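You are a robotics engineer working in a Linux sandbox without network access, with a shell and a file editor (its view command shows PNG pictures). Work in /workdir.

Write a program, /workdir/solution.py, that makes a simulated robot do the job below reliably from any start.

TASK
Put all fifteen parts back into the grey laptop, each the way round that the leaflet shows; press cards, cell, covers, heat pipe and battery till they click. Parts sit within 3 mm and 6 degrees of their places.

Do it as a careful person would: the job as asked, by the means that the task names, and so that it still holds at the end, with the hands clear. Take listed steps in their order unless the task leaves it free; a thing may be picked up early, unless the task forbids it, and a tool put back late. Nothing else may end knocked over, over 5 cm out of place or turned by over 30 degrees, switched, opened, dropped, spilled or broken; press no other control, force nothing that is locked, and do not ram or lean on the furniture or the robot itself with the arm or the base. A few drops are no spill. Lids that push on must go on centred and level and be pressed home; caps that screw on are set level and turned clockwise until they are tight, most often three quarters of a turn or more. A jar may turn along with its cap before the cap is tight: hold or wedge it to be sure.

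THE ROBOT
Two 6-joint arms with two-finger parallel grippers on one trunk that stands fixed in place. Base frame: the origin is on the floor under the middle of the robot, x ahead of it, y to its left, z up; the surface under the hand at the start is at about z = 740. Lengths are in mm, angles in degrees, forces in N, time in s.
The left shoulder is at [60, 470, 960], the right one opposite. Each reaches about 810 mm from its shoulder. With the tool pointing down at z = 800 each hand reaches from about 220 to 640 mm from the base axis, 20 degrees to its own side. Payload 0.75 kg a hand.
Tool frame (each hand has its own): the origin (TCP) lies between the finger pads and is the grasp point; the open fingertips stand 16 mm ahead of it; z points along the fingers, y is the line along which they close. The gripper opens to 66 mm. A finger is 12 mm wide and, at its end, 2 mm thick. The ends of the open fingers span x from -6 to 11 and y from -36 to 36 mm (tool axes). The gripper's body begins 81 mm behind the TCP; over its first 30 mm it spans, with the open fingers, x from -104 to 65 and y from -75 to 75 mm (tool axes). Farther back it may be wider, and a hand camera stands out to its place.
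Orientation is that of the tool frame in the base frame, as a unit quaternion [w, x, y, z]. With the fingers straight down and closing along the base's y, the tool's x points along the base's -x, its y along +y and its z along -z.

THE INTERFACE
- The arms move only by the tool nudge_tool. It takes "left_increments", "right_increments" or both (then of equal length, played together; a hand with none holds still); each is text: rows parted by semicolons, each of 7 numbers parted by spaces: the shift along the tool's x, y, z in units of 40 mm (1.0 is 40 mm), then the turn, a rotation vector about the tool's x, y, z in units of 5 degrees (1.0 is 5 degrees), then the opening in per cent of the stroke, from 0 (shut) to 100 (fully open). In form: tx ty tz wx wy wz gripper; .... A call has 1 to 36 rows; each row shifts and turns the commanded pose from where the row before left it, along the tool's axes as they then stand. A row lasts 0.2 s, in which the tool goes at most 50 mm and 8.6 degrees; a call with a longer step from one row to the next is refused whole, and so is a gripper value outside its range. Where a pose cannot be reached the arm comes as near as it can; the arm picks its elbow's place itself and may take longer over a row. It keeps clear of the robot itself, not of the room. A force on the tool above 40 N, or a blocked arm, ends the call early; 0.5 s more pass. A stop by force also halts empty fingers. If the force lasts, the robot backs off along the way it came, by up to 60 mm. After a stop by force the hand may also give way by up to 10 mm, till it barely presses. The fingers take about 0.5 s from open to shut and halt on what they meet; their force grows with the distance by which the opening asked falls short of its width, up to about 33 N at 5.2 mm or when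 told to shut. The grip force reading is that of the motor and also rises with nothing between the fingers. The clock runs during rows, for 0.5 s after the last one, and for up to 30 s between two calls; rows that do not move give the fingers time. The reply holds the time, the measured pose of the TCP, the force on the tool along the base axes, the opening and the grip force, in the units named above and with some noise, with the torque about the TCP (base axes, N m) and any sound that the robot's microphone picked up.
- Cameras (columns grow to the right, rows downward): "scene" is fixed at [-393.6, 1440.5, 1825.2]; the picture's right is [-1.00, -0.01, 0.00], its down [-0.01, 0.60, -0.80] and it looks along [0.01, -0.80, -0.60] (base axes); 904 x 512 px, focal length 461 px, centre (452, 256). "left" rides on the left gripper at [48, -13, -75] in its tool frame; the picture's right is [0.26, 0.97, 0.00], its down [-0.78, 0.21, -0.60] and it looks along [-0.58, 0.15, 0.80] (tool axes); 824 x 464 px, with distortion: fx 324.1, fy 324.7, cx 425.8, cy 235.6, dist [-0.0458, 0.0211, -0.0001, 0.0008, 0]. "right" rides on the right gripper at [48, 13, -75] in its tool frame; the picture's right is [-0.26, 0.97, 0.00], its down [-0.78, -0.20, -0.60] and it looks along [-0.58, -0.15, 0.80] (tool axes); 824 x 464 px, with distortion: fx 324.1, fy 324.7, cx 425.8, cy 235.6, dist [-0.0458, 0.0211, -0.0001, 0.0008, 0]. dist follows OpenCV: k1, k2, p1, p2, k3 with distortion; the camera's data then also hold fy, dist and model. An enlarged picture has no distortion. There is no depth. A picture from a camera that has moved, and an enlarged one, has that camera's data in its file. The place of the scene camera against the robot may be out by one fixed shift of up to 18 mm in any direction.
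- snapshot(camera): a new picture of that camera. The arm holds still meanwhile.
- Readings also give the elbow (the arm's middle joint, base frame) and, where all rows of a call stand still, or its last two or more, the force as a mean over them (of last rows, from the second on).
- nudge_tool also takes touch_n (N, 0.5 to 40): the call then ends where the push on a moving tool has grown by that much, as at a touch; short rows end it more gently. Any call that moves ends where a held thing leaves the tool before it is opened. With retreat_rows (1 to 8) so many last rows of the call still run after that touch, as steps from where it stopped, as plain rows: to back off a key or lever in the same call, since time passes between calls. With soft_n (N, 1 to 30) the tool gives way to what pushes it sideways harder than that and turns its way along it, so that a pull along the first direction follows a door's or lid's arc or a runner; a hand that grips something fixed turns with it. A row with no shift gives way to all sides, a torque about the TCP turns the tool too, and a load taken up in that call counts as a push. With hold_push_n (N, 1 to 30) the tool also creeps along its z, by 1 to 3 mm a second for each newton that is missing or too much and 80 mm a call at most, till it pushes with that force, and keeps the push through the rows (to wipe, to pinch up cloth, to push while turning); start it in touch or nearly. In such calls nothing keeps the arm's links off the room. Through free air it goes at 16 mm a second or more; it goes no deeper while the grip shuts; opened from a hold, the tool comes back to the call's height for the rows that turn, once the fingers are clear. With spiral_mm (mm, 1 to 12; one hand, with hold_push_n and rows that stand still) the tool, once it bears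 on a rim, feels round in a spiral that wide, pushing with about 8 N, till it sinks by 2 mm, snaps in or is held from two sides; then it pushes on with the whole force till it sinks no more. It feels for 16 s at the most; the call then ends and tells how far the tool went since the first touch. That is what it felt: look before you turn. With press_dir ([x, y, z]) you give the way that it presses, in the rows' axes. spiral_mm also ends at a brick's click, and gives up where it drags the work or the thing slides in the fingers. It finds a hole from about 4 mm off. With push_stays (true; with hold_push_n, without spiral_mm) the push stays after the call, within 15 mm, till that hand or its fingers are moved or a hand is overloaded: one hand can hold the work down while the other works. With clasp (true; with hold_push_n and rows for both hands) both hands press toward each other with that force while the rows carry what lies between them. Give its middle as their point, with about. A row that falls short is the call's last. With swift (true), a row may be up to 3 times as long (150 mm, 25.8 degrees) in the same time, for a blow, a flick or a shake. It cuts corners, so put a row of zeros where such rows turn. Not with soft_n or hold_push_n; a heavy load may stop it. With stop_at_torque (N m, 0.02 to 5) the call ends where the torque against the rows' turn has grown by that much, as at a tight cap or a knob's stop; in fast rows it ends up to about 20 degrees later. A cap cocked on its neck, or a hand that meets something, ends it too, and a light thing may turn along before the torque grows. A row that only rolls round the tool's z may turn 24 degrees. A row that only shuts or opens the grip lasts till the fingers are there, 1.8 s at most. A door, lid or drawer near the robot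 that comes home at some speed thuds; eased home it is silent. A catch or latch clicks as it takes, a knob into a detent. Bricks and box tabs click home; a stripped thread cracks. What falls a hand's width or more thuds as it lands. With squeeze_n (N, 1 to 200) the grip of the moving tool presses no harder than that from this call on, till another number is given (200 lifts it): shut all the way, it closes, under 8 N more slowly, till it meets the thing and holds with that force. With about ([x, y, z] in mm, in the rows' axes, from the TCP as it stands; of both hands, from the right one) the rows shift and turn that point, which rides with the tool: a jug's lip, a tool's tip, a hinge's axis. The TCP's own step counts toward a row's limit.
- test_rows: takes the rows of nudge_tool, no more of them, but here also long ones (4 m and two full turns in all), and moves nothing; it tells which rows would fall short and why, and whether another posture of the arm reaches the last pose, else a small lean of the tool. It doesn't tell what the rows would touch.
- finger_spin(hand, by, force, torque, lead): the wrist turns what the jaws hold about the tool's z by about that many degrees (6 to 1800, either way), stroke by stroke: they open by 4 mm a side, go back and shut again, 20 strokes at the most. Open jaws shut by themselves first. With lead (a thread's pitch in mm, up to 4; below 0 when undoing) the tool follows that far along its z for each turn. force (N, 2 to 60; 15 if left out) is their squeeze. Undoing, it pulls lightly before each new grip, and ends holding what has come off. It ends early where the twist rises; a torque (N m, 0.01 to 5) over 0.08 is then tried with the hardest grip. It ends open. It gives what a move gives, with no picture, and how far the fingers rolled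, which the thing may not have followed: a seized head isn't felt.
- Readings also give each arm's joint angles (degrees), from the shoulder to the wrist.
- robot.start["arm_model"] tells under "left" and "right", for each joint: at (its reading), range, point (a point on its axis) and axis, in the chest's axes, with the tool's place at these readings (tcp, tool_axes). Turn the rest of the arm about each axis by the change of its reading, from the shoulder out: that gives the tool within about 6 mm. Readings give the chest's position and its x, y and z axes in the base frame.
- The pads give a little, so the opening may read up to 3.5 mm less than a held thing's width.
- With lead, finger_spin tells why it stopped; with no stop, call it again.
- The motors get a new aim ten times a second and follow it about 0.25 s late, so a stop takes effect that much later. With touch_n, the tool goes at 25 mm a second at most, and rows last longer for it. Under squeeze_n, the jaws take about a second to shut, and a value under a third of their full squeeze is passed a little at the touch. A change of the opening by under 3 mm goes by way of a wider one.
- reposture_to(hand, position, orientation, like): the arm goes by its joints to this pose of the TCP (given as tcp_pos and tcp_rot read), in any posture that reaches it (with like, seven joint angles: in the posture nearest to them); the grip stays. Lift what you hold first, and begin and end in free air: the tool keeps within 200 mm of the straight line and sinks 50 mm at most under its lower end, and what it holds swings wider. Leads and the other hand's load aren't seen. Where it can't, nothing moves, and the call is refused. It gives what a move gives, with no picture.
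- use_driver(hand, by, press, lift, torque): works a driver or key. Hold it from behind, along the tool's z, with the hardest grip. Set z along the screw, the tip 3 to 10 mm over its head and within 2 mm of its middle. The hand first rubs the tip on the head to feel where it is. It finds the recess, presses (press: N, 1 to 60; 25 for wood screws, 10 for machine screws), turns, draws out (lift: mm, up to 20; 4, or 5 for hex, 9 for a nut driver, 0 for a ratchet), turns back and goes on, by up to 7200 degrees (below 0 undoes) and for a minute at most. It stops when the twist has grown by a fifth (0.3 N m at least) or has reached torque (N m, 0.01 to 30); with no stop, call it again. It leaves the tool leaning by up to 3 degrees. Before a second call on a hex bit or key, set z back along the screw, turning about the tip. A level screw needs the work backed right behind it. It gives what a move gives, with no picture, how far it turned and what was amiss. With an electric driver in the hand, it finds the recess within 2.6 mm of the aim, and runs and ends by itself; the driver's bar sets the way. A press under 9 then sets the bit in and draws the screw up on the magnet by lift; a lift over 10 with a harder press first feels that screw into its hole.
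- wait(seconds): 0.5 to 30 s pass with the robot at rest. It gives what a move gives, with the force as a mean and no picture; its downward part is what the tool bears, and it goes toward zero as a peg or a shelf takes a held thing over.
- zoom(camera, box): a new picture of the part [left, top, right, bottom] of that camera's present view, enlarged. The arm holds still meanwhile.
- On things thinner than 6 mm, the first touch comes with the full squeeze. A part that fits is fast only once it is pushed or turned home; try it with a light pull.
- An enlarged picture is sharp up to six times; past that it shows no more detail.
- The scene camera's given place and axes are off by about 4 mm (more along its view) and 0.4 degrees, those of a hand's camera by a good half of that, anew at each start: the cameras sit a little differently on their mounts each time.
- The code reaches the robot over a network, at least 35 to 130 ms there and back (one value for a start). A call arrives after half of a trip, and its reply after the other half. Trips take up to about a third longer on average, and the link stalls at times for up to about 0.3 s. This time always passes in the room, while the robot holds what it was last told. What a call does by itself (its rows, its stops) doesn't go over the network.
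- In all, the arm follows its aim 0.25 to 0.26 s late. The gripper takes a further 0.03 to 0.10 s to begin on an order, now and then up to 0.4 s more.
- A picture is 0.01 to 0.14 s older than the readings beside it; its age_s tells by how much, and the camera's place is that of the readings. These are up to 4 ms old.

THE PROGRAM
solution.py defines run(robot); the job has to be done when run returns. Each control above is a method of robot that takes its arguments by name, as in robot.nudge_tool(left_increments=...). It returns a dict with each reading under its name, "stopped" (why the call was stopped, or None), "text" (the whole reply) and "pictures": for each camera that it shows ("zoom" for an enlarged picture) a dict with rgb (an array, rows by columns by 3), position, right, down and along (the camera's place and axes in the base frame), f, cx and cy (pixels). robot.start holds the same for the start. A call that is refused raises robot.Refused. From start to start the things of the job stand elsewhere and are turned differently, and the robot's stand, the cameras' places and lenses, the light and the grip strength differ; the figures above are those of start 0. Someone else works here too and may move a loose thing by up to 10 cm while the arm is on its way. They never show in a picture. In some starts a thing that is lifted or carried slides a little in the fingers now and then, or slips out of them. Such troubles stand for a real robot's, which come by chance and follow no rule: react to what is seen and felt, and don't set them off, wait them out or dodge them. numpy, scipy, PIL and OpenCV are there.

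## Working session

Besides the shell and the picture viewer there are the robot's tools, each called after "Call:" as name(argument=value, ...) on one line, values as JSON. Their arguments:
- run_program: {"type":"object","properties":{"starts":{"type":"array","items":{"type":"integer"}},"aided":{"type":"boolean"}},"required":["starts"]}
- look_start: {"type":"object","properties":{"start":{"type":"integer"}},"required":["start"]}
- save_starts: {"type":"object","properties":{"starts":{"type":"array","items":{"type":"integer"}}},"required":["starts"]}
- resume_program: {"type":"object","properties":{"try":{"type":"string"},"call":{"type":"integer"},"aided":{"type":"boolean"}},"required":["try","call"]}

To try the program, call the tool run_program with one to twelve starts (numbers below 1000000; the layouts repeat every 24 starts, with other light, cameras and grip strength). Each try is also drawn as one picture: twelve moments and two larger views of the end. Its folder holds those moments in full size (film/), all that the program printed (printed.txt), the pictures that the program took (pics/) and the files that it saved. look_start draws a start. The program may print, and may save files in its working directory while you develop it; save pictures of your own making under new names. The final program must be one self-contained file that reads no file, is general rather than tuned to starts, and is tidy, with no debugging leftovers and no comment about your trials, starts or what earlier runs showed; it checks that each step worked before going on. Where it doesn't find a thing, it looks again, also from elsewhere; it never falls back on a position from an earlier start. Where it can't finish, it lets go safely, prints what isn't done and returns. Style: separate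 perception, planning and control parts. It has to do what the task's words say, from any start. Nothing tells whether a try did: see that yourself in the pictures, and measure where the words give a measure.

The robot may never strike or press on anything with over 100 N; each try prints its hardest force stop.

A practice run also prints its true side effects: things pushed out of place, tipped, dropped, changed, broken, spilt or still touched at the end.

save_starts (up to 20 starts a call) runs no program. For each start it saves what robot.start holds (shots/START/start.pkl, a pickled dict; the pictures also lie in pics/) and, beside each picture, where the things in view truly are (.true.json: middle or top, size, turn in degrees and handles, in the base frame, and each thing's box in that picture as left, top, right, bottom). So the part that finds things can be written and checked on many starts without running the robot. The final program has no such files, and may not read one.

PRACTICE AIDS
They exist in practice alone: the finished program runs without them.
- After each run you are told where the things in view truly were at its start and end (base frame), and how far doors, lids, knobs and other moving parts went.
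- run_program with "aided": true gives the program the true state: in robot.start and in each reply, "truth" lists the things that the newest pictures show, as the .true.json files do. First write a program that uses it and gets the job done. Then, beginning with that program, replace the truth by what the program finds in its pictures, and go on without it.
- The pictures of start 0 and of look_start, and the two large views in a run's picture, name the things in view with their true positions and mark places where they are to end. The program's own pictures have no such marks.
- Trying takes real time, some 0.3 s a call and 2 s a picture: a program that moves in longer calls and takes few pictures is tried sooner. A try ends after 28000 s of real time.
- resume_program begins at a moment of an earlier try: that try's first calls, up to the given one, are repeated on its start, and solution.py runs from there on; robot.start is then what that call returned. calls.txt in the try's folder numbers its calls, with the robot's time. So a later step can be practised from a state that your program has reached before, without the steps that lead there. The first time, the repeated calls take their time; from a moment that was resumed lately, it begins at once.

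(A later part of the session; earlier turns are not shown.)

```bash
cd /workdir; cat src/70_job.py
```

```text
# ---------------------------------------------------------------- the job

TIP = FINGERTIP.mean(0)
ATTEMPTS, LANDINGS = 9, 5
HOVER, SINK = 4.5, 1.5     # how far above its guides a part is lined up, and how far below its seat it is sent
PRESSES = (6, 12, 17)      # N
# Where the cameras look, in the laptop's frame: to calibrate (u, v, distance, swing of the hand), to see what lies on
# an arm's side (u, v, heading), and in a close search (u, v).
MARKS = ((0, -110, 380, 180), (50, -30, 260, 90), (50, -30, 260, -90), (0, -30, 300, -40))
SWEEPS = ((220, 170, 180), (250, 0, 80), (420, 0, 80))
SPOTS = [(u, v) for u in range(-490, 491, 140) for v in (-150, 20, 190)]


def weighing(height, tilt, yaw):
    """Weights for Arm.creep: what an error in height (per mm) and in tilt and yaw (per degree) counts for."""
    return np.diag([1, 1, height, tilt, tilt, yaw])


def corners_of(model):
    return np.vstack([prism.corners() for prism in model.prisms])


def beneath(bay):
    """The bays whose parts this one's covers."""
    upper = Part(bay.model, bay.seat)
    return [lower for lower in BAYS[:BAYS.index(bay)] if overlap(Part(lower.model, lower.seat), upper)]


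def in_place(bay, lying, highest=2.2):
    """Whether a part lies in its bay; where there is a catch, only its click tells that the part is down."""
    aside, high, turned, tilt = deviation(bay.model, bay.seat, lying)
    return aside < 2.4 and turned < 4.5 and (bay.clicks or (high < highest and tilt < 3))


class Job:
    def __init__(self, robot):
        self.link = Link(robot)
        self.arms = {side: Arm(self.link, side) for side in ('right', 'left')}
        self.scene, self.busy = None, self.arms['left']
        self.begun = set()    # the bays that were tried

    # ---- getting about

    def travel(self, arm, end, load=()):
        """Take an arm to a posture, clear of what is known; load: points on what it holds, in the tool's frame."""
        if self.scene is None:
            return arm.go(end)
        points = np.vstack([*finger_pieces(arm.opening, [FINGERTIP]), *load])
        arm.follow(route(arm.side, arm.joints, end, Relief(self.scene), points, 30.0 if load else 42.0))

    def travel_to(self, arm, tool, load=()):
        self.travel(arm, nearest_posture(arm.side, tool, inverse(arm.side, tool), TIP), load)

    def back_off(self, arm):
        """Lift the hand off whatever it is at."""
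        for _ in range(3):
            try:
                if apply(arm.tool, TIP)[2] < PEDESTAL + 35:
                    arm.reach(shift(z=30) @ arm.tool, TIP, 8, free=not arm.halted)
                return arm.regain()
            except Trouble as trouble:
                print(f'backing off: {trouble}')

    def park(self, arm):
        outward = -SENSE[arm.side]
        self.travel(arm, viewpoint(arm.side, arm.mount, [400, outward * 520, LAPTOP_LEVEL], 330, -outward * 75))

    def use(self, side):
        """The arm of that side, once the other one is out of its way."""
        if self.busy is not self.arms[side]:
            self.park(self.busy)
        self.busy = self.arms[side]
        return self.busy

    # ---- looking round

    def overlook(self, side, target, distance, heading):
        """A wide picture of a place, or None if that arm cannot get there."""
        for swerve in (0, 25, -25, 60, -60):
            q = viewpoint(side, self.arms[side].mount, target, distance, heading + swerve)
            if q is not None and (self.scene is None or Relief(self.scene).crowding(forward(side, q), STROKE) == 0):
                try:
                    self.travel(self.use(side), q)
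                    return self.busy.look(WIDE_FRAME)
                except Trouble as trouble:
                    print(f'looking round: {trouble}')
                    self.back_off(self.busy)
        return None

    def look_at(self, spot, distance):
        """A wide picture of a place by the handier arm, or None if neither can get there."""
        sides = sorted(self.arms, key=lambda side: norm(spot - SHOULDER[side]) - 150 * (side == self.busy.side))
        return next(filter(None, (self.overlook(side, spot, distance, SENSE[side] * 85) for side in sides)), None)

    def survey(self):
        """Find the laptop, calibrate both arms on it, and find the leaflet and the parts."""
        for y in (40, -90, 170):
            view = self.overlook('right', [500, y, LAPTOP_LEVEL], 450, 165)
            if view and (first := find_laptop(view, shift(520, y, LAPTOP_LEVEL) @ turn(z=-90))).support > 0.6:
                break
        else:
            raise Trouble('the laptop is not in sight')
        scene, marks, sweeps = Scene(first.pose), [view], []
        for side in self.arms:
            outward = -SENSE[side]
            for u, v, distance, swing in MARKS:
                target = apply(scene.level, [-outward * u, v, 0])
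                marks.append(self.overlook(side, target, distance, bearing(side, target) + outward * swing))
            for u, v, heading in SWEEPS:
                sweeps.append(self.overlook(side, apply(scene.level, [-outward * u, v, 0]), 450, -outward * heading))
        marks, sweeps, self.scene = [view for view in marks if view], [view for view in sweeps if view], scene
        self.calibrate(marks, sweeps)
        scene.first_place, scene.leaflet = scene.level, find_leaflet(marks + sweeps, scene.laptop)
        scene.discover(marks, [HEAT_PIPE])
        scene.discover(sweeps, scene.wanted())
        self.seek(scene.wanted(), self.busy.tool[:3, 3])

    def calibrate(self, marks, others):
        for arm in self.arms.values():
            calibrate_mount(arm, [view for view in marks + others if view.arm is arm])
        sightings = []
        for view in marks:
            view.locate()
            seen = find_laptop(view, self.scene.level, extent=(70, 70), swing=9)
            if seen.support > 0.6:
                sightings.append((view, inv(view.camera) @ seen.pose))
        self.scene.laptop, _ = calibrate_joints(list(self.arms.values()), sightings, self.scene.level)
        for view in marks + others:
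            view.locate()

    def seek(self, models, near):
        """Look from closer at one place after another, the nearest first, till no part of these kinds is missing."""
        scene, views = self.scene, []
        spots = [np.r_[near[:2], BOARD]] + [apply(scene.level, [u, v, -5]) for u, v in SPOTS]
        for spot in sorted(spots, key=lambda spot: norm(spot[:2] - near[:2])):
            if set(models) & set(scene.wanted()) and (view := self.look_at(spot, 320)):
                scene.discover([view], scene.wanted())
                views.append(view)
        scene.discover(views, [model for model in scene.wanted() if model in models], leniency=0.17)

    def refind_laptop(self):
        """Look for the laptop from above, when it may have moved."""
        scene, side = self.scene, self.busy.side
        for u in (0, -90, 90):
            target = apply(scene.level, [u, -20, 0])
            if view := self.overlook(side, target, 380, bearing(side, target) - SENSE[side] * 90):
                seen = find_laptop(view, scene.level, scene.laptop_prisms(), (130, 130), 30, scene.covers())
                if seen.support > TRUSTED:
                    scene.laptop = seen.pose
                    return

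    def measure(self, arm, model, guess, doubt):
        """The pose of a part that lies below the hand."""
        return trusted(model, sight(arm.look(), model, guess, doubt))

    def check_hold(self, arm, model, held):
        """Measure the part in the hand and the laptop below it in one picture; returns how the part is held."""
        view = arm.look()
        found = trusted(model, sight_held(view, model, held))
        self.scene.track_laptop(view, [(model, found)])
        return inv(view.tool) @ found

    def inspect(self, view, part):
        """Measure a part that lies in the laptop; returns its pose in the laptop's frame."""
        scene = self.scene
        found = trusted(part.model, sight(view, part.model, scene.laptop @ inv(scene.level) @ part.pose, 2.5))
        scene.track_laptop(view, [(part.model, found)])
        part.pose = scene.settled(found)
        return inv(scene.laptop) @ found

    # ---- handling a part

    def approach(self, errand, side, part_tool, opening):
        """Bring the open hand over the part and see how it lies; None if it has moved so as to call for a new plan."""
        scene, arm, part = self.scene, self.use(side), errand.part
        arm.opening = opening
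        self.travel_to(arm, shift(z=40) @ errand.start @ part_tool)
        view = arm.look()
        lying = identify(view, part.model, part.pose)
        if lying is None:
            raise Trouble(f'the {part.model.name} is no longer where it was')
        if scene.in_laptop(lying[:3, 3]):
            with contextlib.suppress(Trouble):
                scene.track_laptop(view, [(part.model, lying)])
        aside, _, turned, _ = deviation(part.model, part.pose, lying)
        part.pose = scene.settled(lying)
        return lying if aside < 14 and turned < 10 else None

    def grip(self, arm, model, lying, pick):
        """Come down round the part, take it and lift it; returns its pose in the tool's frame."""
        hold, part_tool = pick.grasp.hold, pick.part_tool
        above = shift(z=model.size[2] - hold.height + 5)
        arm.reach(above @ lying @ part_tool, TIP)
        lying = self.measure(arm, model, lying, 2.5)
        arm.creep(above @ lying @ part_tool, TIP, weighing(0.25, 0.4, 0.3), 1.5)
        arm.reach(shift(z=0.7) @ lying @ part_tool, TIP, 5)
        lying = self.measure(arm, model, lying, 1.5)
        arm.creep(lying @ part_tool, TIP, weighing(2, 0.4, 0.3), 2.0, 3)
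        if (sink := pose_error(arm.tool, lying @ part_tool, TIP)[2]) < -1.3:
            arm.rise(sink, free=False)
        miss = inv(arm.tool) @ lying @ part_tool
        held = shift(miss[0, 3], 0, miss[2, 3]) @ turn(y=rotvec(miss)[1]) @ inv(pick.grasp.part_tool())
        arm.set_opening(0, 4)
        if not arm.grips(hold):
            raise Trouble(f'the fingers missed the {model.name}')
        arm.reach(shift(z=22) @ arm.tool, TIP, 8)
        view = arm.look()
        seen = sight_held(view, model, held)
        return inv(view.tool) @ seen.pose if backing(model, seen) > TRUSTED else held

    def land(self, errand, arm, put, held):
        """Set the held part down, centring it a little above the guides or where the fingertips would touch."""
        scene, model, lever = self.scene, errand.model, math.radians(min(errand.model.radius, 80))
        entry = max(post.high for post in errand.bay.guides) - errand.bay.seat[2, 3] - 0.8 if put.final else 2

        def standoff():
            return errand.standoff(put.standing @ inv(held), arm.gap + 1)

        def hovering():
            tool = scene.laptop @ shift(z=max(entry, standoff())) @ put.standing @ inv(held)
            return raised(arm.side, nearest_posture(arm.side, tool, arm.joints, held[:3, 3]), HOVER)

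        def error():
            return inv(scene.laptop @ put.standing) @ arm.tool @ held

        arm.go(hovering(), 12)
        held = self.check_hold(arm, model, held)
        for attempt in range(LANDINGS):
            if attempt:
                arm.rise(entry + HOVER + SINK)
            weights = weighing(1, max(0.35 * lever, 0.11), lever)
            down = weights @ jacobian(arm.side, arm.joints, held[:3, 3])[:, 1]
            weights = (np.eye(6) - 0.8 * np.outer(down, down) / (down @ down)) @ weights
            arm.creep(forward(arm.side, hovering()), held[:3, 3], weights, 0.6, 8)
            arm.rise(max(standoff() - 2.5, 0) - error()[2, 3] - SINK, free=False)
            if self.link.latched:
                return
            held = self.check_hold(arm, model, held)
            if np.abs(error()[:2, 3]).max() + lever * deviation(model, np.eye(4), error())[2] < 1.6 + 0.3 * attempt:
                return

    def let_go(self, arm, width):
        arm.set_opening(width + 5)
        arm.reach(shift(z=25) @ arm.tool, TIP, 8)

    def carry(self, errand, arm, held, width):
        """Bring the held part over its bay or a stopover; returns which, if any, and how the part is held by then."""
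        model = errand.model
        for _ in range(3):
            puts = (errand.best_put(arm.side, shift(z=fall) @ inv(held), width) for fall in (0, 4))
            put = next((put for put in puts if put.cost < math.inf), None)
            if put is None:
                break
            above = shift(z=28) @ self.scene.laptop @ put.standing
            self.travel_to(arm, above @ inv(held), [apply(held, corners_of(model))])
            before, held = held, self.check_hold(arm, model, held)
            if norm(pose_error(before, held, np.zeros(3))) < 4:
                break
        return put, held

    def deliver(self, errand, arm, held, width, taken):
        """Set the held part down in its bay or at a stopover and return which; failing that, where it was taken."""
        for _ in range(3):
            try:
                put, held = self.carry(errand, arm, held, width)
                if put is None:
                    break
                self.link.latched = False
                self.land(errand, arm, put, held)
                self.let_go(arm, width)
                return put
            except Trouble as trouble:
                if not arm.holds(width):
                    raise
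                print(f'{errand.model.name}: {trouble}')
                self.back_off(arm)
        print(f'putting the {errand.model.name} back')
        self.travel_to(arm, shift(z=25) @ taken, [apply(held, corners_of(errand.model))])
        arm.reach(taken, TIP, 5, free=False)
        self.let_go(arm, width)
        return None

    def touch_down(self, arm, tool):
        """Set the shut fingertips on something, with the tool at this pose."""
        arm.opening = 0
        self.travel_to(arm, shift(z=25) @ tool)
        over = raised(arm.side, nearest_posture(arm.side, tool, arm.joints, TIP), 6)
        arm.go(over, 10)
        arm.creep(forward(arm.side, over), TIP, weighing(0.5, 0.1, 0.1), 1.5)
        arm.rise(tool[2, 3] - arm.tool[2, 3] - 2, free=False)

    def press(self, errand, lying):
        """Press on a part in its bay, harder and harder till it clicks."""
        touch = best_touch(errand, self.busy)
        if touch.cost == math.inf:
            return
        arm = self.use(touch.side)
        try:
            self.touch_down(arm, self.scene.laptop @ lying @ touch.part_tool)
            for force in PRESSES:
                if not self.link.latched:
                    arm.lean(force, TIP)
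            arm.lean(0, TIP, 0)
        except Trouble as trouble:
            print(f'pressing the {errand.model.name}: {trouble}')
        self.back_off(arm)
        arm.set_opening(STROKE)

    def drag(self, errand, touch):
        """Draw a part that is hard to grip where it lies a little way with the fingertips."""
        lying = self.approach(errand, touch.side, touch.part_tool, STROKE)
        if lying is not None:
            arm, part = self.busy, errand.part
            move = errand.way_home() if errand.near_home(20) else touch.move
            self.touch_down(arm, levelled(lying) @ touch.part_tool)
            arm.stroke(move[:3, 3], PRESSES[0], TIP)
            part.pose, part.inspected = move @ part.pose, False
            self.back_off(arm)

    def draw_laptop_nearer(self):
        """Pinch the laptop's rim and draw it a little toward the robot if its far bays are hard to reach."""
        scene, rim = self.scene, LAPTOP.holds[0]
        for deeper in (0, 1.5, 3):
            haul = best_haul(scene)
            if haul is None:
                return
            try:
                arm = self.use(haul.side)
                arm.opening = jaws_for(rim) + 3
                for height in (40, 18):
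                    self.travel_to(arm, shift(z=height) @ scene.laptop @ haul.part_tool)
                    scene.track_laptop(arm.look(), [])
                tool = shift(z=-deeper) @ scene.laptop @ haul.part_tool
                arm.creep(shift(z=18) @ tool, TIP, weighing(0.25, 0.4, 0.3), 1.5)
                arm.reach(tool, TIP, 5)
                arm.creep(tool, TIP, weighing(1, 0.3, 0.3), 2.0, 2)
                arm.set_opening(0, 4)
                if not arm.grips(rim):
                    raise Trouble('the fingers missed the rim')
                arm.haul(haul.move @ arm.tool, TIP)
            except Trouble as trouble:
                print(f'drawing the laptop nearer: {trouble}')
            self.free_hand(self.busy)
            self.refind_laptop()

    # ---- one bay after another

    def seat(self, part, bay):
        """See how a part that was set down lies; in its bay it is pressed if need be and counted as seated."""
        scene, part.inspected = self.scene, True
        for presses_left in (2, 1, 0):
            lying = self.inspect(self.busy.look(), part)
            aside, _, turned, _ = deviation(part.model, bay.seat, lying)
            if self.link.latched or not (presses_left and bay.clicks and aside < 3 and turned < 6):
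                break
            self.press(Errand(scene, part, bay), lying)
        if in_place(bay, lying) and (self.link.latched or not bay.clicks):
            scene.loose.remove(part)
            scene.seated[bay] = shift(*lying[:2, 3], bay.seat[2, 3]) @ turn(z=yaw_of(lying))

    def fetch(self, part, bay, tried, attempt):
        """Move a part one stage toward its bay, and seat it if it gets there."""
        scene, errand = self.scene, Errand(self.scene, part, bay)
        if not part.inspected and errand.near_home(5) and (touch := best_touch(errand, self.busy)).cost < math.inf:
            if self.approach(errand, touch.side, touch.part_tool, STROKE) is not None:
                self.seat(part, bay)
            return
        pick = errand.best_pick(tried)
        if errand.badly_placed(pick, 14 + 3 * attempt) and (touch := best_drag(errand, self.busy)):
            return self.drag(errand, touch)
        if pick.side is None:
            raise Trouble(f'the {part.model.name} or its bay is out of reach')
        lying = self.approach(errand, pick.side, pick.part_tool, errand.widest_jaws(pick))
        if lying is None or Errand(scene, part, bay).crowding(pick) > errand.crowding(pick) + 5:
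            return
        tried.append(pick)
        held = self.grip(self.busy, part.model, lying, pick)
        scene.loose.remove(part)
        put = self.deliver(errand, self.busy, held, pick.grasp.hold.width, lying @ pick.part_tool)
        scene.loose.append(part)
        if put is None:
            part.pose = part.pose @ pick.part_tool @ inv(pick.grasp.part_tool())
            return self.refind_laptop()
        part.pose = scene.level @ put.lying
        self.seat(part, bay)

    def refit(self, bay):
        """Try to fill a bay."""
        scene, tried, near = self.scene, [], self.scene.laptop[:3, 3]
        self.link.latched, scene.doubted = False, []
        self.begun.add(bay)
        for attempt in range(ATTEMPTS):
            if bay in scene.seated:
                return
            self.seek([bay.model], near)
            parts = [part for part in scene.loose if part.model is bay.model]
            if not parts:
                return print(f'no {bay.model.name} is in sight')
            part = max(parts, key=lambda part: 1e3 * scene.in_laptop(part.pose[:3, 3])
                       + np.sign(bay.seat[0, 3]) * apply(inv(scene.laptop), part.pose[:3, 3])[0])
            try:
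                self.fetch(part, bay, tried, attempt)
            except Trouble as trouble:
                print(f'{bay.model.name}: {trouble}')
                near = part.pose[:3, 3] if part in scene.loose else apply(self.busy.tool, TIP)
                scene.doubted += [other for other in scene.loose if other is part]
                scene.loose = [other for other in scene.loose if other is not part]
                self.free_hand(self.busy)

    def free_hand(self, arm):
        if arm.opening == 0:
            with contextlib.suppress(Trouble):
                arm.set_opening(arm.gap + 8)
        self.back_off(arm)
        arm.opening = STROKE

    def recheck(self, bay):
        """Look once more at a seated part that is neither latched nor covered, and put it right if it has shifted."""
        scene = self.scene
        if bay not in scene.seated or bay.clicks or any(bay in beneath(upper) for upper in self.begun):
            return
        part = Part(bay.model, scene.level @ scene.seated[bay])
        view = self.look_at(part.pose[:3, 3], 200)
        with contextlib.suppress(Trouble):
            if view is None or in_place(bay, self.inspect(view, part), 3.3):
                return
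        print(f'the {bay.model.name} seems to have shifted')
        del scene.seated[bay]
        scene.loose.append(part)
        self.refit(bay)

    def refit_all(self):
        """Fill the bays in their order, none before those beneath it; what is left gets a second turn."""
        for bay in BAYS * 2:
            for other in beneath(bay) + [bay]:
                self.recheck(other)
            if all(lower in self.scene.seated for lower in beneath(bay)):
                self.refit(bay)


def run(robot):
    job = Job(robot)
    try:
        job.survey()
        job.draw_laptop_nearer()
        job.refit_all()
    except Trouble as trouble:
        print(f'giving up: {trouble}')
    try:
        job.free_hand(job.busy)
        job.park(job.busy)
    except Trouble as trouble:
        print(f'withdrawing: {trouble}')
    left = [bay.model.name for bay in BAYS if job.scene is None or bay not in job.scene.seated]
    print('not fitted: ' + ', '.join(left) if left else 'all fifteen parts are fitted')
```

```bash
cd /workdir; awk '/== bay 13/{f=1} f' runs/025_start110/notes.txt | cut -c1-170 | head -110
```

```text
 813.0 #513 == bay 13 heat pipe state 14
 813.0 #513 PICK heat pipe [347. -30. 752.] right cost 8.3 pitch 35 spin 0 width 10 at [20.  0.  6.]
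 820.7 #515     sight 148 0.84 407 [ 1.39  0.5  -1.32] [ 0.04 -0.22 -0.13] at [348.3 -29.3 750.7] tilt 0.2
 822.5 #517     sight 149 0.89 212 [-0.23 -0.19  1.18] [-0.52 -0.07  0.21] at [348.  -29.5 751.9] tilt 0.6
 824.9 #519     creep 2 [-0.1  2.2  7.9  0.2  0.1  0.5] -> [-0.4 -0.5  3.9 -1.7 -0.5  0. ] 1.4
 826.3 #521     sight 150 0.87 204 [ 0.04 -0.   -0.28] [-0.18 -0.43  0.1 ] at [348.1 -29.5 751.6] tilt 1.0
 826.3 #521     creep 0 [ 1.2 -1.4  0.2 -0.4  0.7 -0.2] -> [ 1.2 -1.4  0.2 -0.4  0.7 -0.2] 1.9
 829.6 #524     inhand 151 0.93 152 [ 0.09  0.16 -0.35] [-0.3  -0.21 -0.18] at [348.4 -27.5 778.6] tilt 0.7
 829.6 #524   held gap 9.2 tip in part [[22.8, -0.0, 3.2], [14.7, -0.1, 9.0]] turn [ 0.1 -0.6  0.3]
 833.2 #526     inhand 152 0.94 150 [-0.05 -0.2   0.72] [-0.06 -0.1   0.08] at [591.5 -35.2 786.1] tilt 10.0
 833.2 #526     laptop 152 0.70 1535 [-0.71 -1.65  1.25] [-0.58 -0.06  0.  ] z 750.7
 833.2 #526   land at [ 0.   76.73  5.08] 10 standoff -6.2
 835.2 #528     inhand 153 0.95 151 [ 0.05 -0.09  0.11] [ 0.14  0.45 -0.01] at [593.2 -35.2 760.7] tilt 10.4
 835.2 #528     laptop 153 0.70 996 [0.13 0.01 0.41] [-0.3   0.45  0.  ] z 751.1
 835.2 #528     off [-2.51  2.17  4.57] [0.65 0.21 0.27]
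 844.3 #536     creep 8 [-0.1 -1.9  1.4  0.   0.3 -0.3] -> [-1.3 -0.3 -0.6  0.8 -0.9  0.2] 1.3
 845.5 #538     inhand 154 0.82 151 [-0.39  0.76 -2.38] [-3.62  2.46 -0.4 ] at [592.6 -36.7 753.7] tilt 5.5
 845.5 #538     laptop 154 0.68 942 [ 0.13 -0.06  0.1 ] [-0.3   0.52  0.  ] z 751.2
 845.5 #538     off [-0.98  0.27 -2.24] [-4.67  1.75 -0.47]
 849.6 #541     creep 2 [-0.4 -0.7  3.1 -1.6 -4.6 -0. ] -> [-0.1 -0.3 -1.2 -0.5 -1.1 -0. ] 0.7
 850.8 #543     inhand 155 0.92 152 [-0.67 -0.48  1.76] [-5.52 -3.3  -0.38] at [590.6 -38.9 755.9] tilt 3.6
 850.8 #543     laptop 155 0.70 899 [ 0.04  0.08 -0.05] [-0.19  0.66 -0.  ] z 751.2
 850.8 #543     off [ 1.21 -1.45  0.2 ] [-7.06 -3.04 -0.66]
 858.2 #549     heard None stopped stopped in row 2 (right hand): the held thing left the tool; the commanded pose is now the measured one nudge_tool
 858.2 #549 !! heat pipe: stopped in row 2 (right hand): the held thing left the tool; the commanded pose is now the measured one
 864.5 #554    discover [156] 1 [('heat pipe', 611, -33, -97)] missing []
 875.5 #557     sight 157 0.66 380 [-1.15 -0.03 -1.1 ] [-7.32 -5.4  -4.64] at [610.1 -33.4 753.1] tilt 18.8
 875.5 #557     laptop 157 0.75 2769 [-1.07  0.29 -1.49] [-0.2  -0.24  0.  ] z 749.7
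 880.1 #559     creep 0 [ 0.8  0.5  1.3  0.4 -0.2 -0.3] -> [ 0.8  0.5  1.3  0.4 -0.2 -0.3] 1.1
 885.7 #562   STROKE left [  6.95 -39.39   0.  ] went [  7.61 -38.65  -6.56   1.64   1.15   0.36] [-21.0, 18.2, 10.0]
 898.1 #566     sight 158 0.86 396 [-6.31 37.89  1.8 ] [5.07 4.12 4.61] at [610.7 -34.9 756.8] tilt 12.2
 898.1 #566     laptop 158 0.68 3072 [ 1.45 -0.08  0.49] [0.25 0.04 0.  ] z 750.2
 915.2 #570     sight 159 0.67 575 [ 0.32 -2.33 -6.77] [-0.2   1.78  0.34] at [611.  -37.3 750.8] tilt 12.3
 915.2 #570     laptop 159 0.77 3206 [-0.38 -0.25 -0.68] [-0.51 -0.   -0.  ] z 749.5
 919.6 #572     creep 0 [-0.5 -0.1  0.6 -0.2  0.2  0.3] -> [-0.5 -0.1  0.6 -0.2  0.2  0.3] 0.6
 925.3 #575   STROKE left [  6.95 -39.39   0.  ] went [  7.52 -38.94  -6.89   0.43   1.84   1.76] [-17.2, 19.8, 12.8]
 930.6 #578     sight 160 0.62 450 [-7.29 35.01 -5.08] [ 1.2  -0.76  0.24] at [610.7 -41.6 748.3] tilt 10.7
 930.6 #578     laptop 160 0.75 3222 [-0.6   0.68  0.67] [-0.48 -0.32  0.  ] z 750.2
 952.0 #583     sight 161 0.89 474 [0.12 6.48 5.25] [-1.22  0.24 -0.71] at [610.8 -35.1 755.5] tilt 11.4
 952.0 #583     laptop 161 0.73 1598 [ 1.2  -1.05  0.7 ] [-0.2  -0.13 -0.  ] z 750.9
 960.1 #589     creep 4 [ 1.9 -0.8 -0.8 -0.5  0.2 -0.2] -> [-0.3  0.8 -0.2 -0.8 -0.9  0.7] 0.9
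 964.4 #592   STROKE right [-19.01   4.53   0.  ] went [-20.12   2.12  -7.38  -0.61   1.49  -1.35] [-16.4, -17.5, 14.0]
 968.3 #595     sight 162 0.88 445 [14.22 -7.46  0.65] [6.13 1.91 2.46] at [606.  -38.1 756.9] tilt 4.9
 968.3 #595     laptop 162 0.75 2150 [ 0.09 -0.33 -0.03] [-0.13 -0.26  0.  ] z 750.8
 970.9 #597     sight 163 0.90 467 [-0.25  0.19 -0.69] [-0.43 -0.14  0.03] at [605.8 -37.9 756.9] tilt 5.2
 970.9 #597     laptop 163 0.73 2177 [-0.41  0.23  0.24] [-0.34 -0.2  -0.  ] z 751.1
 976.8 #601     creep 2 [-0.   0.2  3.8 -0.1 -0.1  0. ] -> [ 0.1  0.4  2.4 -0.2 -1.   0.4] 1.3
 980.9 #604   STROKE right [-12.73  -0.36   0.  ] went [-13.25  -1.27  -7.03  -0.82   1.79  -0.86] [-20.5, -18.8, 11.3]
 984.4 #607     sight 164 0.89 459 [ 9.33  1.46 -1.09] [ 2.32 -0.58  6.31] at [602.3 -36.9 756.5] tilt 2.5
 984.4 #607     laptop 164 0.72 2340 [ 0.32  0.   -0.46] [-0.19 -0.15 -0.  ] z 750.6
 984.4 #608     sight 165 0.92 461 [ 0.02 -0.04 -0.93] [ 1.8  -0.1  -0.02] at [602.3 -36.9 755.6] tilt 0.8
 984.4 #608     laptop 165 0.73 2383 [-0.11 -0.02 -0.25] [-0.2  -0.15 -0.  ] z 750.4
 984.4 #608   LIES heat pipe [ 0.03  0.16 -0.65] [ 1.82 -0.1  -0.01] 
 984.4 #608 == FAILED 13
 996.1 #611     sight 166 0.83 603 [ 1.33  0.72 -0.24] [ 1.99  0.06 -0.03] at [446.7 -40.5 748.1] tilt 1.8
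 996.1 #611     laptop 166 0.81 1022 [ 1.18  0.72 -0.59] [ 0.88 -0.6  -0.  ] z 749.8
 996.1 #611   LIES touchpad [0.18 0.12 1.68] [0.9  0.51 0.11] 
 996.1 #611 == bay 14 battery state 15
 996.1 #611 PICK battery [340. 270. 745.] left cost 0.6 pitch 27 spin 0 width 56 at [3. 0. 5.]
1006.8 #614     sight 167 0.91 589 [ 0.45 -2.25 -0.87] [-0.5   0.31 -0.44] at [340.  267.8 743.7] tilt 0.6
1006.8 #614     sight 167 0.65 621 [ 1.8  -5.65  4.16] [-0.29 -0.12 -0.36] at [341.3 264.4 748.7] tilt 0.3
1008.9 #616     sight 168 0.93 485 [-0.1  -0.23  0.31] [ 0.33 -0.35 -0.02] at [339.9 267.6 744. ] tilt 0.2
1010.3 #617     creep 1 [ 0.1 -3.3  1.2 -0.5 -0.2  0. ] -> [ 0.5  0.7 -0.7  0.6 -0.5 -0.2] 0.9
1011.7 #619     sight 169 0.93 429 [ 0.09 -0.21 -0.1 ] [-0.26 -0.31  0.09] at [340.  267.4 743.9] tilt 0.6
1013.0 #620     creep 1 [-0.8  1.8 -3.1 -0.3  0.6 -0.1] -> [ 0.6  0.5 -0.5 -1.9  0.8 -0.1] 1.6
1016.0 #623     inhand 170 1.00 372 [-0.3  -0.11  0.6 ] [-0.09 -0.39  0.02] at [339.8 267.6 766.2] tilt 0.7
1016.0 #623   held gap 55.6 tip in part [[-0.7, 0.3, 3.1], [8.4, 0.3, 7.3]] turn [-0.1  2.3 -0.1]
1020.4 #625     inhand 171 0.98 371 [-0.07  0.04 -0.04] [-0.27  0.14  0.02] at [443.5 -37.7 777.2] tilt 0.9
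1020.4 #625     laptop 171 0.77 1084 [-0.3   0.05 -2.03] [ 1.55  0.3  -0.  ] z 747.8
1020.4 #625   land at [  0.  -70.    2.6] 0 standoff -2.2
1022.1 #627     inhand 172 0.91 369 [0.12 0.01 0.17] [ 0.38 -0.06 -0.12] at [450.  -43.6 757.4] tilt 2.3
1022.1 #627     laptop 172 0.90 598 [-2.17  0.49  2.68] [-0.16 -0.1  -0.  ] z 750.4
1022.1 #627     off [3.62 5.33 4.15] [2.48 0.06 0.4 ]
1027.0 #631     creep 4 [-4.4  2.4  3.3 -0.4  2.2 -0.4] -> [ 0.8 -0.3  2.2 -1.9  0.5  0.2] 1.1
1028.3 #633     inhand 173 0.97 388 [-0.07 -0.12 -0.23] [ 0.17 -1.03  0.1 ] at [444.1 -40.8 756.6] tilt 0.8
1028.3 #633     laptop 173 0.82 614 [ 0.82 -0.31 -1.39] [ 1.02 -0.09 -0.  ] z 749.0
1028.3 #633     off [ 0.41 -1.13  6.27] [-0.48  0.65  0.13]
1028.3 #633   landed [ 0.41 -1.13  6.27] [-0.48  0.65  0.13] 
1031.9 #636     sight 174 0.87 564 [0.59 0.67 3.16] [-1.17  0.5  -0.2 ] at [445.9 -39.7 753.6] tilt 0.4
1031.9 #636     laptop 174 0.73 1811 [0.38 0.17 0.68] [ 0.64  0.03 -0.  ] z 749.7
1031.9 #636   LIES battery [-0.54  0.24  2.01] [-0.78  0.37 -0.22] 
1036.6 #638     creep 0 [-1.1  0.3  1.  -0.1  0.1 -0.3] -> [-1.1  0.3  1.  -0.1  0.1 -0.3] 1.2
1039.0 #640     heard snap stopped None nudge_tool
1039.0 #640     lean 6 [  2.23 -68.2   15.72] [11.1, -14.4, 8.3]
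1040.1 #641     lean 0 [  2.26 -68.25  15.9 ] [1.9, -1.8, 5.5]
1043.4 #644     sight 175 0.86 571 [ 0.08 -0.07 -1.06] [-0.14  0.05  0.03] at [446.  -39.8 752.5] tilt 0.5
1043.4 #644     laptop 175 0.72 1311 [0.27 0.5  0.14] [ 0.32  0.24 -0.  ] z 749.9
1043.4 #644   LIES battery [ 0.58 -0.21 -1.58] [ 0.18 -0.16  0.04] latched
1043.4 #644 == done 14
1046.1 #646     sight 176 0.94 325 [ 1.05 -1.59 -0.3 ] [ 0.18 -0.03  0.09] at [441.4  96.1 747.4] tilt 0.5
1046.1 #646     laptop 176 0.80 1217 [ 0.15 -1.33  0.26] [ 0.33 -0.22  0.  ] z 750.1
1046.1 #646   LIES speaker [0.35 0.72 0.56] [0.17 0.43 0.16] latched
1054.2 #649     sight 177 0.94 325 [ 2.06  2.22 -0.03] [0.28 0.06 0.27] at [ 448.6 -176.5  747.9] tilt 0.6
1054.2 #649     laptop 177 0.71 625 [1.81 2.24 0.47] [ 0.74  0.1  -0.  ] z 750.6
1054.2 #649   LIES speaker [0.07 0.3  0.77] [-0.13 -0.25  0.3 ] latched
1054.2 #649 == bay 13 heat pipe state 16
1058.1 #651     sight 178 0.91 553 [-0.04  0.17 -0.98] [ 1.46 -0.26  0.07] at [602.3 -36.7 755.9] tilt 1.0
1058.1 #651     laptop 178 0.76 3052 [-2.37 -2.22 -0.45] [-0.04  0.04  0.  ] z 750.2
1062.1 #653     creep 0 [ 0.8 -0.9 -1.7 -0.6 -0.2  0.3] -> [ 0.8 -0.9 -1.7 -0.6 -0.2  0.3] 1.5
1066.2 #656   STROKE right [-7.35  0.95  0.  ] went [-8.02  0.91 -5.25 -1.81  1.11 -0.05] [-22.4, -18.5, 12.2]
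1069.7 #659     sight 179 0.87 524 [ 4.85 -1.4  -1.74] [ 1.24  0.13 -0.41] at [599.8 -37.2 755.3] tilt 2.2
1069.7 #659     laptop 179 0.76 2936 [0.11 0.15 0.2 ] [-0.04  0.01 -0.  ] z 750.4
1069.7 #660     sight 180 0.88 524 [ 0.11  0.1  -0.1 ] [ 0.57 -0.   -0.  ] at [599.9 -37.1 755.2] tilt 2.8
1069.7 #660     laptop 180 0.76 2961 [0.04 0.11 0.11] [-0.    0.02 -0.  ] z 750.5
1069.7 #660   LIES heat pipe [ 0.01  0.06 -0.27] [ 0.54 -0.01 -0.01] 
1073.2 #662     sight 181 0.93 566 [-0.04 -0.07 -0.75] [-0.42  0.15  0.03] at [599.8 -37.1 755.3] tilt 2.4
1073.2 #662     laptop 181 0.76 3114 [-0.21 -0.14 -0.14] [-0.12  0.08  0.  ] z 750.3
1081.4 #668     creep 4 [-1.2 -0.6 -2.8 -0.1  0.2 -0.3] -> [-1.7 -1.3 -4.  -1.  -0.3  1.1] 2.9
1088.2 #673   STROKE right [-7.13 -0.68  0.  ] went [ -7.09   1.   -11.74  -1.31   0.89   0.7 ] [-0.9, 1.6, 2.4]
1091.5 #676     sight 182 0.84 541 [10.61  1.23 -2.43] [-0.11  1.05 -3.53] at [603.3 -36.6 754. ] tilt 2.8
```

```bash
cd /workdir; cat src/55_grasp.py
```

```text
# ---------------------------------------------------------------- planning: grasps

PITCHES = (-33, -27, -21, -14, -7, 0, 7, 14, 21, 27, 32, 35, 37.5)
JAW_MARGIN = 4.5
TIPPINGS = (0, 5, 10, 15, 20, 25, 30, 35)
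STOPOVER_COST = 6.0    # of setting a part down in the laptop, to take it with the other hand or another grasp
DRAG = 40.0            # how far a part that cannot be gripped is drawn over the table
EASY_REACH = 690.0     # the stretch up to which the bays are easy to fill


@dataclass(eq=False)
class Grasp:
    hold: Hold
    spot: np.ndarray    # between the fingertips, in the part's frame, with x along the sides that are held
    lean: np.ndarray    # the tool's pose in that spot's frame
    cost: float

    @functools.cache
    def part_tool(self, spin=0):
        """The tool's pose in the part's frame, with the jaws askew by spin."""
        return self.spot @ turn(z=spin) @ self.lean


@dataclass
class Pick:
    cost: float
    side: str = None
    grasp: Grasp = None
    spin: float = 0

    @property
    def part_tool(self):
        return self.grasp.part_tool(self.spin)


@dataclass
class Put:
    cost: float
    lying: np.ndarray = None      # the part's pose in the laptop's frame
    standing: np.ndarray = None   # and its pose as it is let go, which may be tipped on an edge
    final: bool = False


def deviation(model, wanted, found):
    """How far a part is from a pose: sideways and upward (mm), and turned and tilted (degrees)."""
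    error = inv(wanted) @ found
    turned = abs(wrap(yaw_of(error), model.period)) if model.period else 0.0
    return norm(error[:2, 3]), error[2, 3], turned, tilt_of(error)


def cheapest(options):
    return min(options, key=lambda option: option.cost)


def touching(heading, pitch, roll=0.0):
    """The tool with the lowest part of its fingertips on the origin."""
    lean = facing(heading, pitch) @ turn(x=roll)
    corners = apply(lean, FINGERTIP)
    share = np.clip(0.5 - pitch / 70, 0, 1)
    x, y, _ = (1 - share) * corners[0] + share * corners[1]
    return shift(-x, -y, -corners[:, 2].min()) @ lean


@functools.cache
def grasps_of(model):
    """The ways to hold a part; a thick one can also be held near its top."""
    return [Grasp(hold, shift(*hold.middle, hold.height + higher) @ turn(z=hold.heading) @ shift(x=offset),
                  touching(flip, pitch),
                  hold.cost + ((pitch - 16) / 22) ** 2 + 3 * abs(offset) / model.radius + 2 * higher)
            for hold in model.holds for flip in (0, 180) for pitch in PITCHES
            for offset in np.unique(np.linspace(-hold.span, hold.span, 5))
            for higher in ((0, 2) if hold.height > 0 else (0,))]


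def spins_for(model, hold):
    """The angles by which the jaws may stand askew; they turn the part straight as they shut."""
    if model.period == 0:
        return range(0, 360, 30)
    if model is HEAT_PIPE or hold.width > 55:
        return (0,)
    return (0, -12, 12, -24, 24) if hold.width < 45 else (0, -12, 12)


def jaws_for(hold, skew=0.0):
    """The opening with which to come down round a part."""
    return min(hold.width / math.cos(math.radians(skew)) + 2 * JAW_MARGIN + abs(skew) / 3, STROKE)


def tipped(model, lying, angle):
    """A part's pose in the laptop when it stands on its near edge, tipped toward the robot."""
    way = math.copysign(1, lying[1, 1])
    edge = shift(y=-way * model.prisms[0].outline[:, 1].max())
    return lying @ edge @ turn(x=way * angle) @ inv(edge)


@functools.cache
def footprint(model):
    xs, ys = (np.linspace(-size / 2, size / 2, size // 2) for size in model.size[:2])
    return np.array(list(itertools.product(xs, ys, [0])))


class Errand:
    """The planner for bringing one part to its bay, directly or by way of a stopover."""

    def __init__(self, scene, part, bay):
        self.laptop, self.part, self.model, self.bay = scene.level, part, part.model, bay
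        self.relief = Relief(scene, without=part)
        self.cradled = part.pose[2, 3] > PEDESTAL - 3 and not scene.in_laptop(part.pose[:3, 3])
        foot = apply(part.pose, footprint(self.model))
        sunk = np.median(self.relief.under(self.relief.heights, foot) - foot[:, 2])
        self.start = shift(z=max(sunk, 0)) @ part.pose
        seats = [bay.seat @ turn(z=spin) for spin in np.arange(0, 360, self.model.period or 90)]
        self.finals = [Put(angle / 2, seat, tipped(self.model, seat, angle), True)
                       for angle in TIPPINGS for seat in seats]

    def choose(self, puts, side, part_tool, width):
        """The best of some puts for a hand that holds the part so."""
        if not puts:
            return Put(math.inf)
        tools = self.laptop @ np.array([put.standing for put in puts]) @ part_tool
        costs = self.relief.reach_costs(side, tools, width + 3) + [put.cost for put in puts]
        return replace(puts[costs.argmin()], cost=costs.min())

    def resting(self, place):
        """The put that lets the part lie over a place in the laptop, the dearer the less steadily; or None."""
        relief, foot = self.relief, footprint(self.model)
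        points = apply(self.laptop @ place, foot)
        heights = relief.under(relief.heights, points)
        bearing_points = heights > heights.max() - 0.5
        if not relief.under(relief.firm, points[bearing_points]).all():
            return None
        border = relief.under(relief.near, apply(self.laptop @ place, foot * (1 + 3 / np.array(self.model.size))))
        margin = cv2.pointPolygonTest(cv2.convexHull(foot[bearing_points, :2].astype(np.float32)), (0, 0), True)
        if border.max() > heights.max() + 0.5 or margin < 7:
            return None
        lying = shift(z=heights.max() - LAPTOP_LEVEL) @ place
        return Put(STOPOVER_COST + max(0, min(*self.model.size[:2], 36) / 2 - margin), lying, lying)

    def finishes(self):
        """The picks from which the part could go straight into its bay, cheapest first."""
        picks = []
        for side, grasp in itertools.product(SHOULDER, grasps_of(self.model)):
            put = self.choose(self.finals, side, grasp.part_tool(), grasp.hold.width)
            picks.append(Pick(grasp.cost + put.cost, side, grasp))
        return sorted((pick for pick in picks if pick.cost < math.inf), key=lambda pick: pick.cost)

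    def stopovers(self):
        """Where the part could be set down, with the cost of going on from there."""
        spins, half_turn = [turn(z=yaw) for yaw in range(0, 180, 15)], turn(z=180)
        places = [shift(x, y) @ spin for x in range(-140, 141, 10) for y in range(-85, 86, 15) for spin in spins]
        puts = list(filter(None, map(self.resting, places)))
        puts += [Put(put.cost, put.lying @ half_turn, put.lying @ half_turn) for put in puts]
        if not puts or not self.finishes:
            return []
        lyings = self.laptop @ np.array([put.lying for put in puts])
        onward = np.min([pick.cost + self.taking(pick.side, lyings @ pick.grasp.part_tool(spin), pick.grasp.hold, spin)
                         for pick in self.finishes[:50] for spin in spins_for(self.model, pick.grasp.hold)], axis=0)
        return [replace(put, cost=put.cost + cost) for cost, put in zip(onward, puts) if cost < math.inf]

    def best_put(self, side, part_tool, width, limit=math.inf):
        """Where a hand should bring the part that it holds so; what costs more than limit is of no interest."""
        best = self.choose(self.finals, side, part_tool, width)
        limit = min(limit, best.cost)
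        if limit <= STOPOVER_COST:
            return best
        stopovers = [put for put in self.stopovers if put.cost < limit]
        return cheapest([best, self.choose(stopovers, side, part_tool, width)])

    def skew(self, spin):
        return spin if self.model.period else 0.0

    def taking(self, side, tools, hold, spin):
        """What it costs to take the part by a hold with the tool at these poses."""
        costs = self.relief.reach_costs(side, tools, jaws_for(hold, self.skew(spin)), hold.width)
        return costs + abs(self.skew(spin)) * max(self.model.radius, 40) / 200

    def picks(self, side, hold, spin):
        """The picks by one hand at a hold, with what each costs at the part's present place."""
        grasps = [grasp for grasp in grasps_of(self.model) if grasp.hold is hold]
        costs = self.taking(side, self.start @ np.array([grasp.part_tool(spin) for grasp in grasps]), hold, spin)
        return [Pick(grasp.cost + cost, side, grasp, spin) for grasp, cost in zip(grasps, costs) if cost < math.inf]

    def best_pick(self, tried):
        """The hand and grasp with which to take the part: askew if need be, and unlike the picks already tried."""
        picks = [pick for side in SHOULDER for hold in self.model.holds for spin in spins_for(self.model, hold)
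                 for pick in self.picks(side, hold, spin)]
        for pick, old in itertools.product(picks, tried):
            if pick.side == old.side and pick.grasp.hold is old.grasp.hold:
                pick.cost += 1.5 * math.exp(-norm(pick.part_tool[:3, 3] - old.part_tool[:3, 3]) / 8)
        best, weighed = Pick(math.inf), set()
        for pick in sorted(picks, key=lambda pick: pick.cost):
            if pick.cost < best.cost and (pick.side, pick.grasp) not in weighed:
                weighed.add((pick.side, pick.grasp))
                put = self.best_put(pick.side, pick.grasp.part_tool(), pick.grasp.hold.width, best.cost - pick.cost)
                pick.cost += put.cost
                best = cheapest([best, pick])
        return best

    def badly_placed(self, pick, bearable):
        """Whether the part could be drawn away from a place that adds more than is bearable to the best pick's cost."""
        return (pick.cost > bearable and not self.cradled and bool(self.finishes)
                and pick.cost > self.finishes[0].cost + bearable)

    def crowding(self, pick, wider=0.0):
        opening = min(jaws_for(pick.grasp.hold, self.skew(pick.spin)) + wider, STROKE)
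        return self.relief.crowding(self.start @ pick.part_tool, opening, pick.grasp.hold.width)

    def standoff(self, laptop_tool, width):
        """How far above a pose in the laptop's frame the fingertips would meet something."""
        return -self.relief.finger_room(self.laptop @ laptop_tool, width)

    def way_home(self):
        """The shift over the table that would bring the part to its bay, or None if it lies turned against it."""
        seat = self.laptop @ self.bay.seat
        return shift(*(seat - self.part.pose)[:2, 3]) if deviation(self.model, seat, self.part.pose)[2] < 8 else None

    def near_home(self, within):
        return self.way_home() is not None and norm(self.way_home()[:3, 3]) < within

    def widest_jaws(self, pick):
        """The opening with which to come down round the part: wider than needed where there is room."""
        wider = 0
        while wider < 6 and abs(self.crowding(pick, wider + 4) - self.crowding(pick)) < 0.1:
            wider += 2
        return min(jaws_for(pick.grasp.hold, self.skew(pick.spin)) + wider, STROKE)


# ---------------------------------------------------------------- planning: pressing and dragging

@dataclass
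class Touch:
    cost: float
    side: str
    part_tool: np.ndarray
    move: np.ndarray    # the shift over the table that the hand is to make in touch


@functools.cache
def leans():
    """The poses of the tool with its shut fingertips on the origin, and what each costs."""
    angles = list(itertools.product(range(0, 360, 15), (-45, -39) + PITCHES, (0, -15, 15, -28, 28, -40, 40)))
    return (np.array([touching(*angle) for angle in angles]),
            np.array([((pitch - 12) / 15) ** 2 + (roll / 15) ** 2 for _, pitch, roll in angles]))


def touch_spots(model, way):
    """Where a fingertip may bear on a part, as (cost, point): on its top, or behind it to push a thick one far."""
    half = np.array(model.size[:2]) / 2
    a, b = np.minimum(0.6 * half, 16)
    tops = [(x, y, max(prism.high for prism in model.prisms
                       if cv2.pointPolygonTest(prism.outline.astype(np.float32), (x, y), True) > -4))
            for x, y in ((0, 0), (-a, 0), (a, 0), (0, -b), (0, b))]
    spots = [(3 * (top is not tops[0]), top) for top in tops if top[2] > tops[0][2] - 1.5]
    if tops[0][2] > 7 and norm(way) > DRAG / 2:
        spots.append((-5, (*-way / np.abs(way / (half + 6)).max(), 2)))
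    return spots


def best_touch(errand, arm, move=np.eye(4)):
    """How to bear on a part with shut fingertips, if possible with the arm that is there."""
    poses, lean_costs = leans()
    spots, options = touch_spots(errand.model, (move[:3, 3] @ errand.start[:3, :3])[:2]), []
    for side, (cost, spot) in itertools.product(SHOULDER, spots):
        tools = shift(*apply(errand.start, spot)) @ poses
        turns = np.degrees(np.arccos(np.clip((tools[:, :3, :3] * arm.tool[:3, :3]).sum((1, 2)) / 2 - 0.5, -1, 1)))
        costs = cost + lean_costs + (turns / 60 if side == arm.side else 4) + np.maximum(*(
            errand.relief.reach_costs(side, shift(z=1) @ poses, 0) for poses in (tools, move @ tools)))
        options.append(Touch(costs.min(), side, inv(errand.start) @ tools[costs.argmin()], move))
    return cheapest(options)


def best_drag(errand, arm):
    """How to draw a part by a fingertip into its bay, or by a clear way toward the middle of the arms' reach."""
    relief, foot = errand.relief, apply(errand.start, footprint(errand.model))
    moves = [shift(*apply(turn(z=angle), [DRAG, 0, 0])) for angle in range(0, 360, 20)]
    if errand.near_home(20):
        moves = [errand.way_home()]

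    def awkwardness(move):
        middle = apply(move, errand.start[:3, 3])
        swept = np.vstack([foot + share * move[:3, 3] for share in (0.3, 0.6, 1)])
        blocked = max(0, -relief.room(relief.heights, swept) - 1)
        return abs(stretch(middle) - 450) + 3 * max(0, 320 - middle[0]) + 10 * blocked

    touches = (best_touch(errand, arm, move) for move in sorted(moves, key=awkwardness)[:3])
    return next((touch for touch in touches if touch.cost < math.inf), None)


def best_haul(scene):
    """How to draw the laptop nearer by its rim, under 4 cm from its first place; None if there is no need."""
    seats = apply(scene.level, [bay.seat[:3, 3] for bay in BAYS])
    others = np.vstack([np.empty((0, 3))] + [apply(part.pose, footprint(part.model)) for part in scene.loose])
    clear, back = np.array(LAPTOP.size[:2]) / 2 + 3, shift(*(scene.first_place - scene.level)[:2, 3])
    moves = [shift(x, y) @ back for x in (0, -15, -25) for y in range(-28, 29, 7)]
    moves = [move for move in moves if (np.abs(apply(inv(move @ scene.level), others)[:, :2]) > clear).any(1).all()]
    move = min(moves, key=lambda move: stretch(apply(move, seats)).max(), default=np.eye(4))
    if stretch(seats).max() < max(EASY_REACH, stretch(apply(move, seats)).max() + 8):
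        return None
    relief, grasps, options = Relief(scene), grasps_of(LAPTOP), []
    tools = scene.level @ np.array([grasp.part_tool() for grasp in grasps])
    off_line = np.abs(np.cross(tools[:, :3, 3] - scene.level[:3, 3], move[:3, 3])[:, 2]) / max(norm(move[:3, 3]), 1)
    for side in SHOULDER:
        costs = relief.reach_costs(side, shift(z=2) @ tools, jaws_for(LAPTOP.holds[0])) + strain(side, move @ tools)
        costs += off_line / 25 + [grasp.cost for grasp in grasps]
        options.append(Touch(costs.min(), side, grasps[costs.argmin()].part_tool(), move))
    return cheapest(options) if cheapest(options).cost < math.inf else None
```

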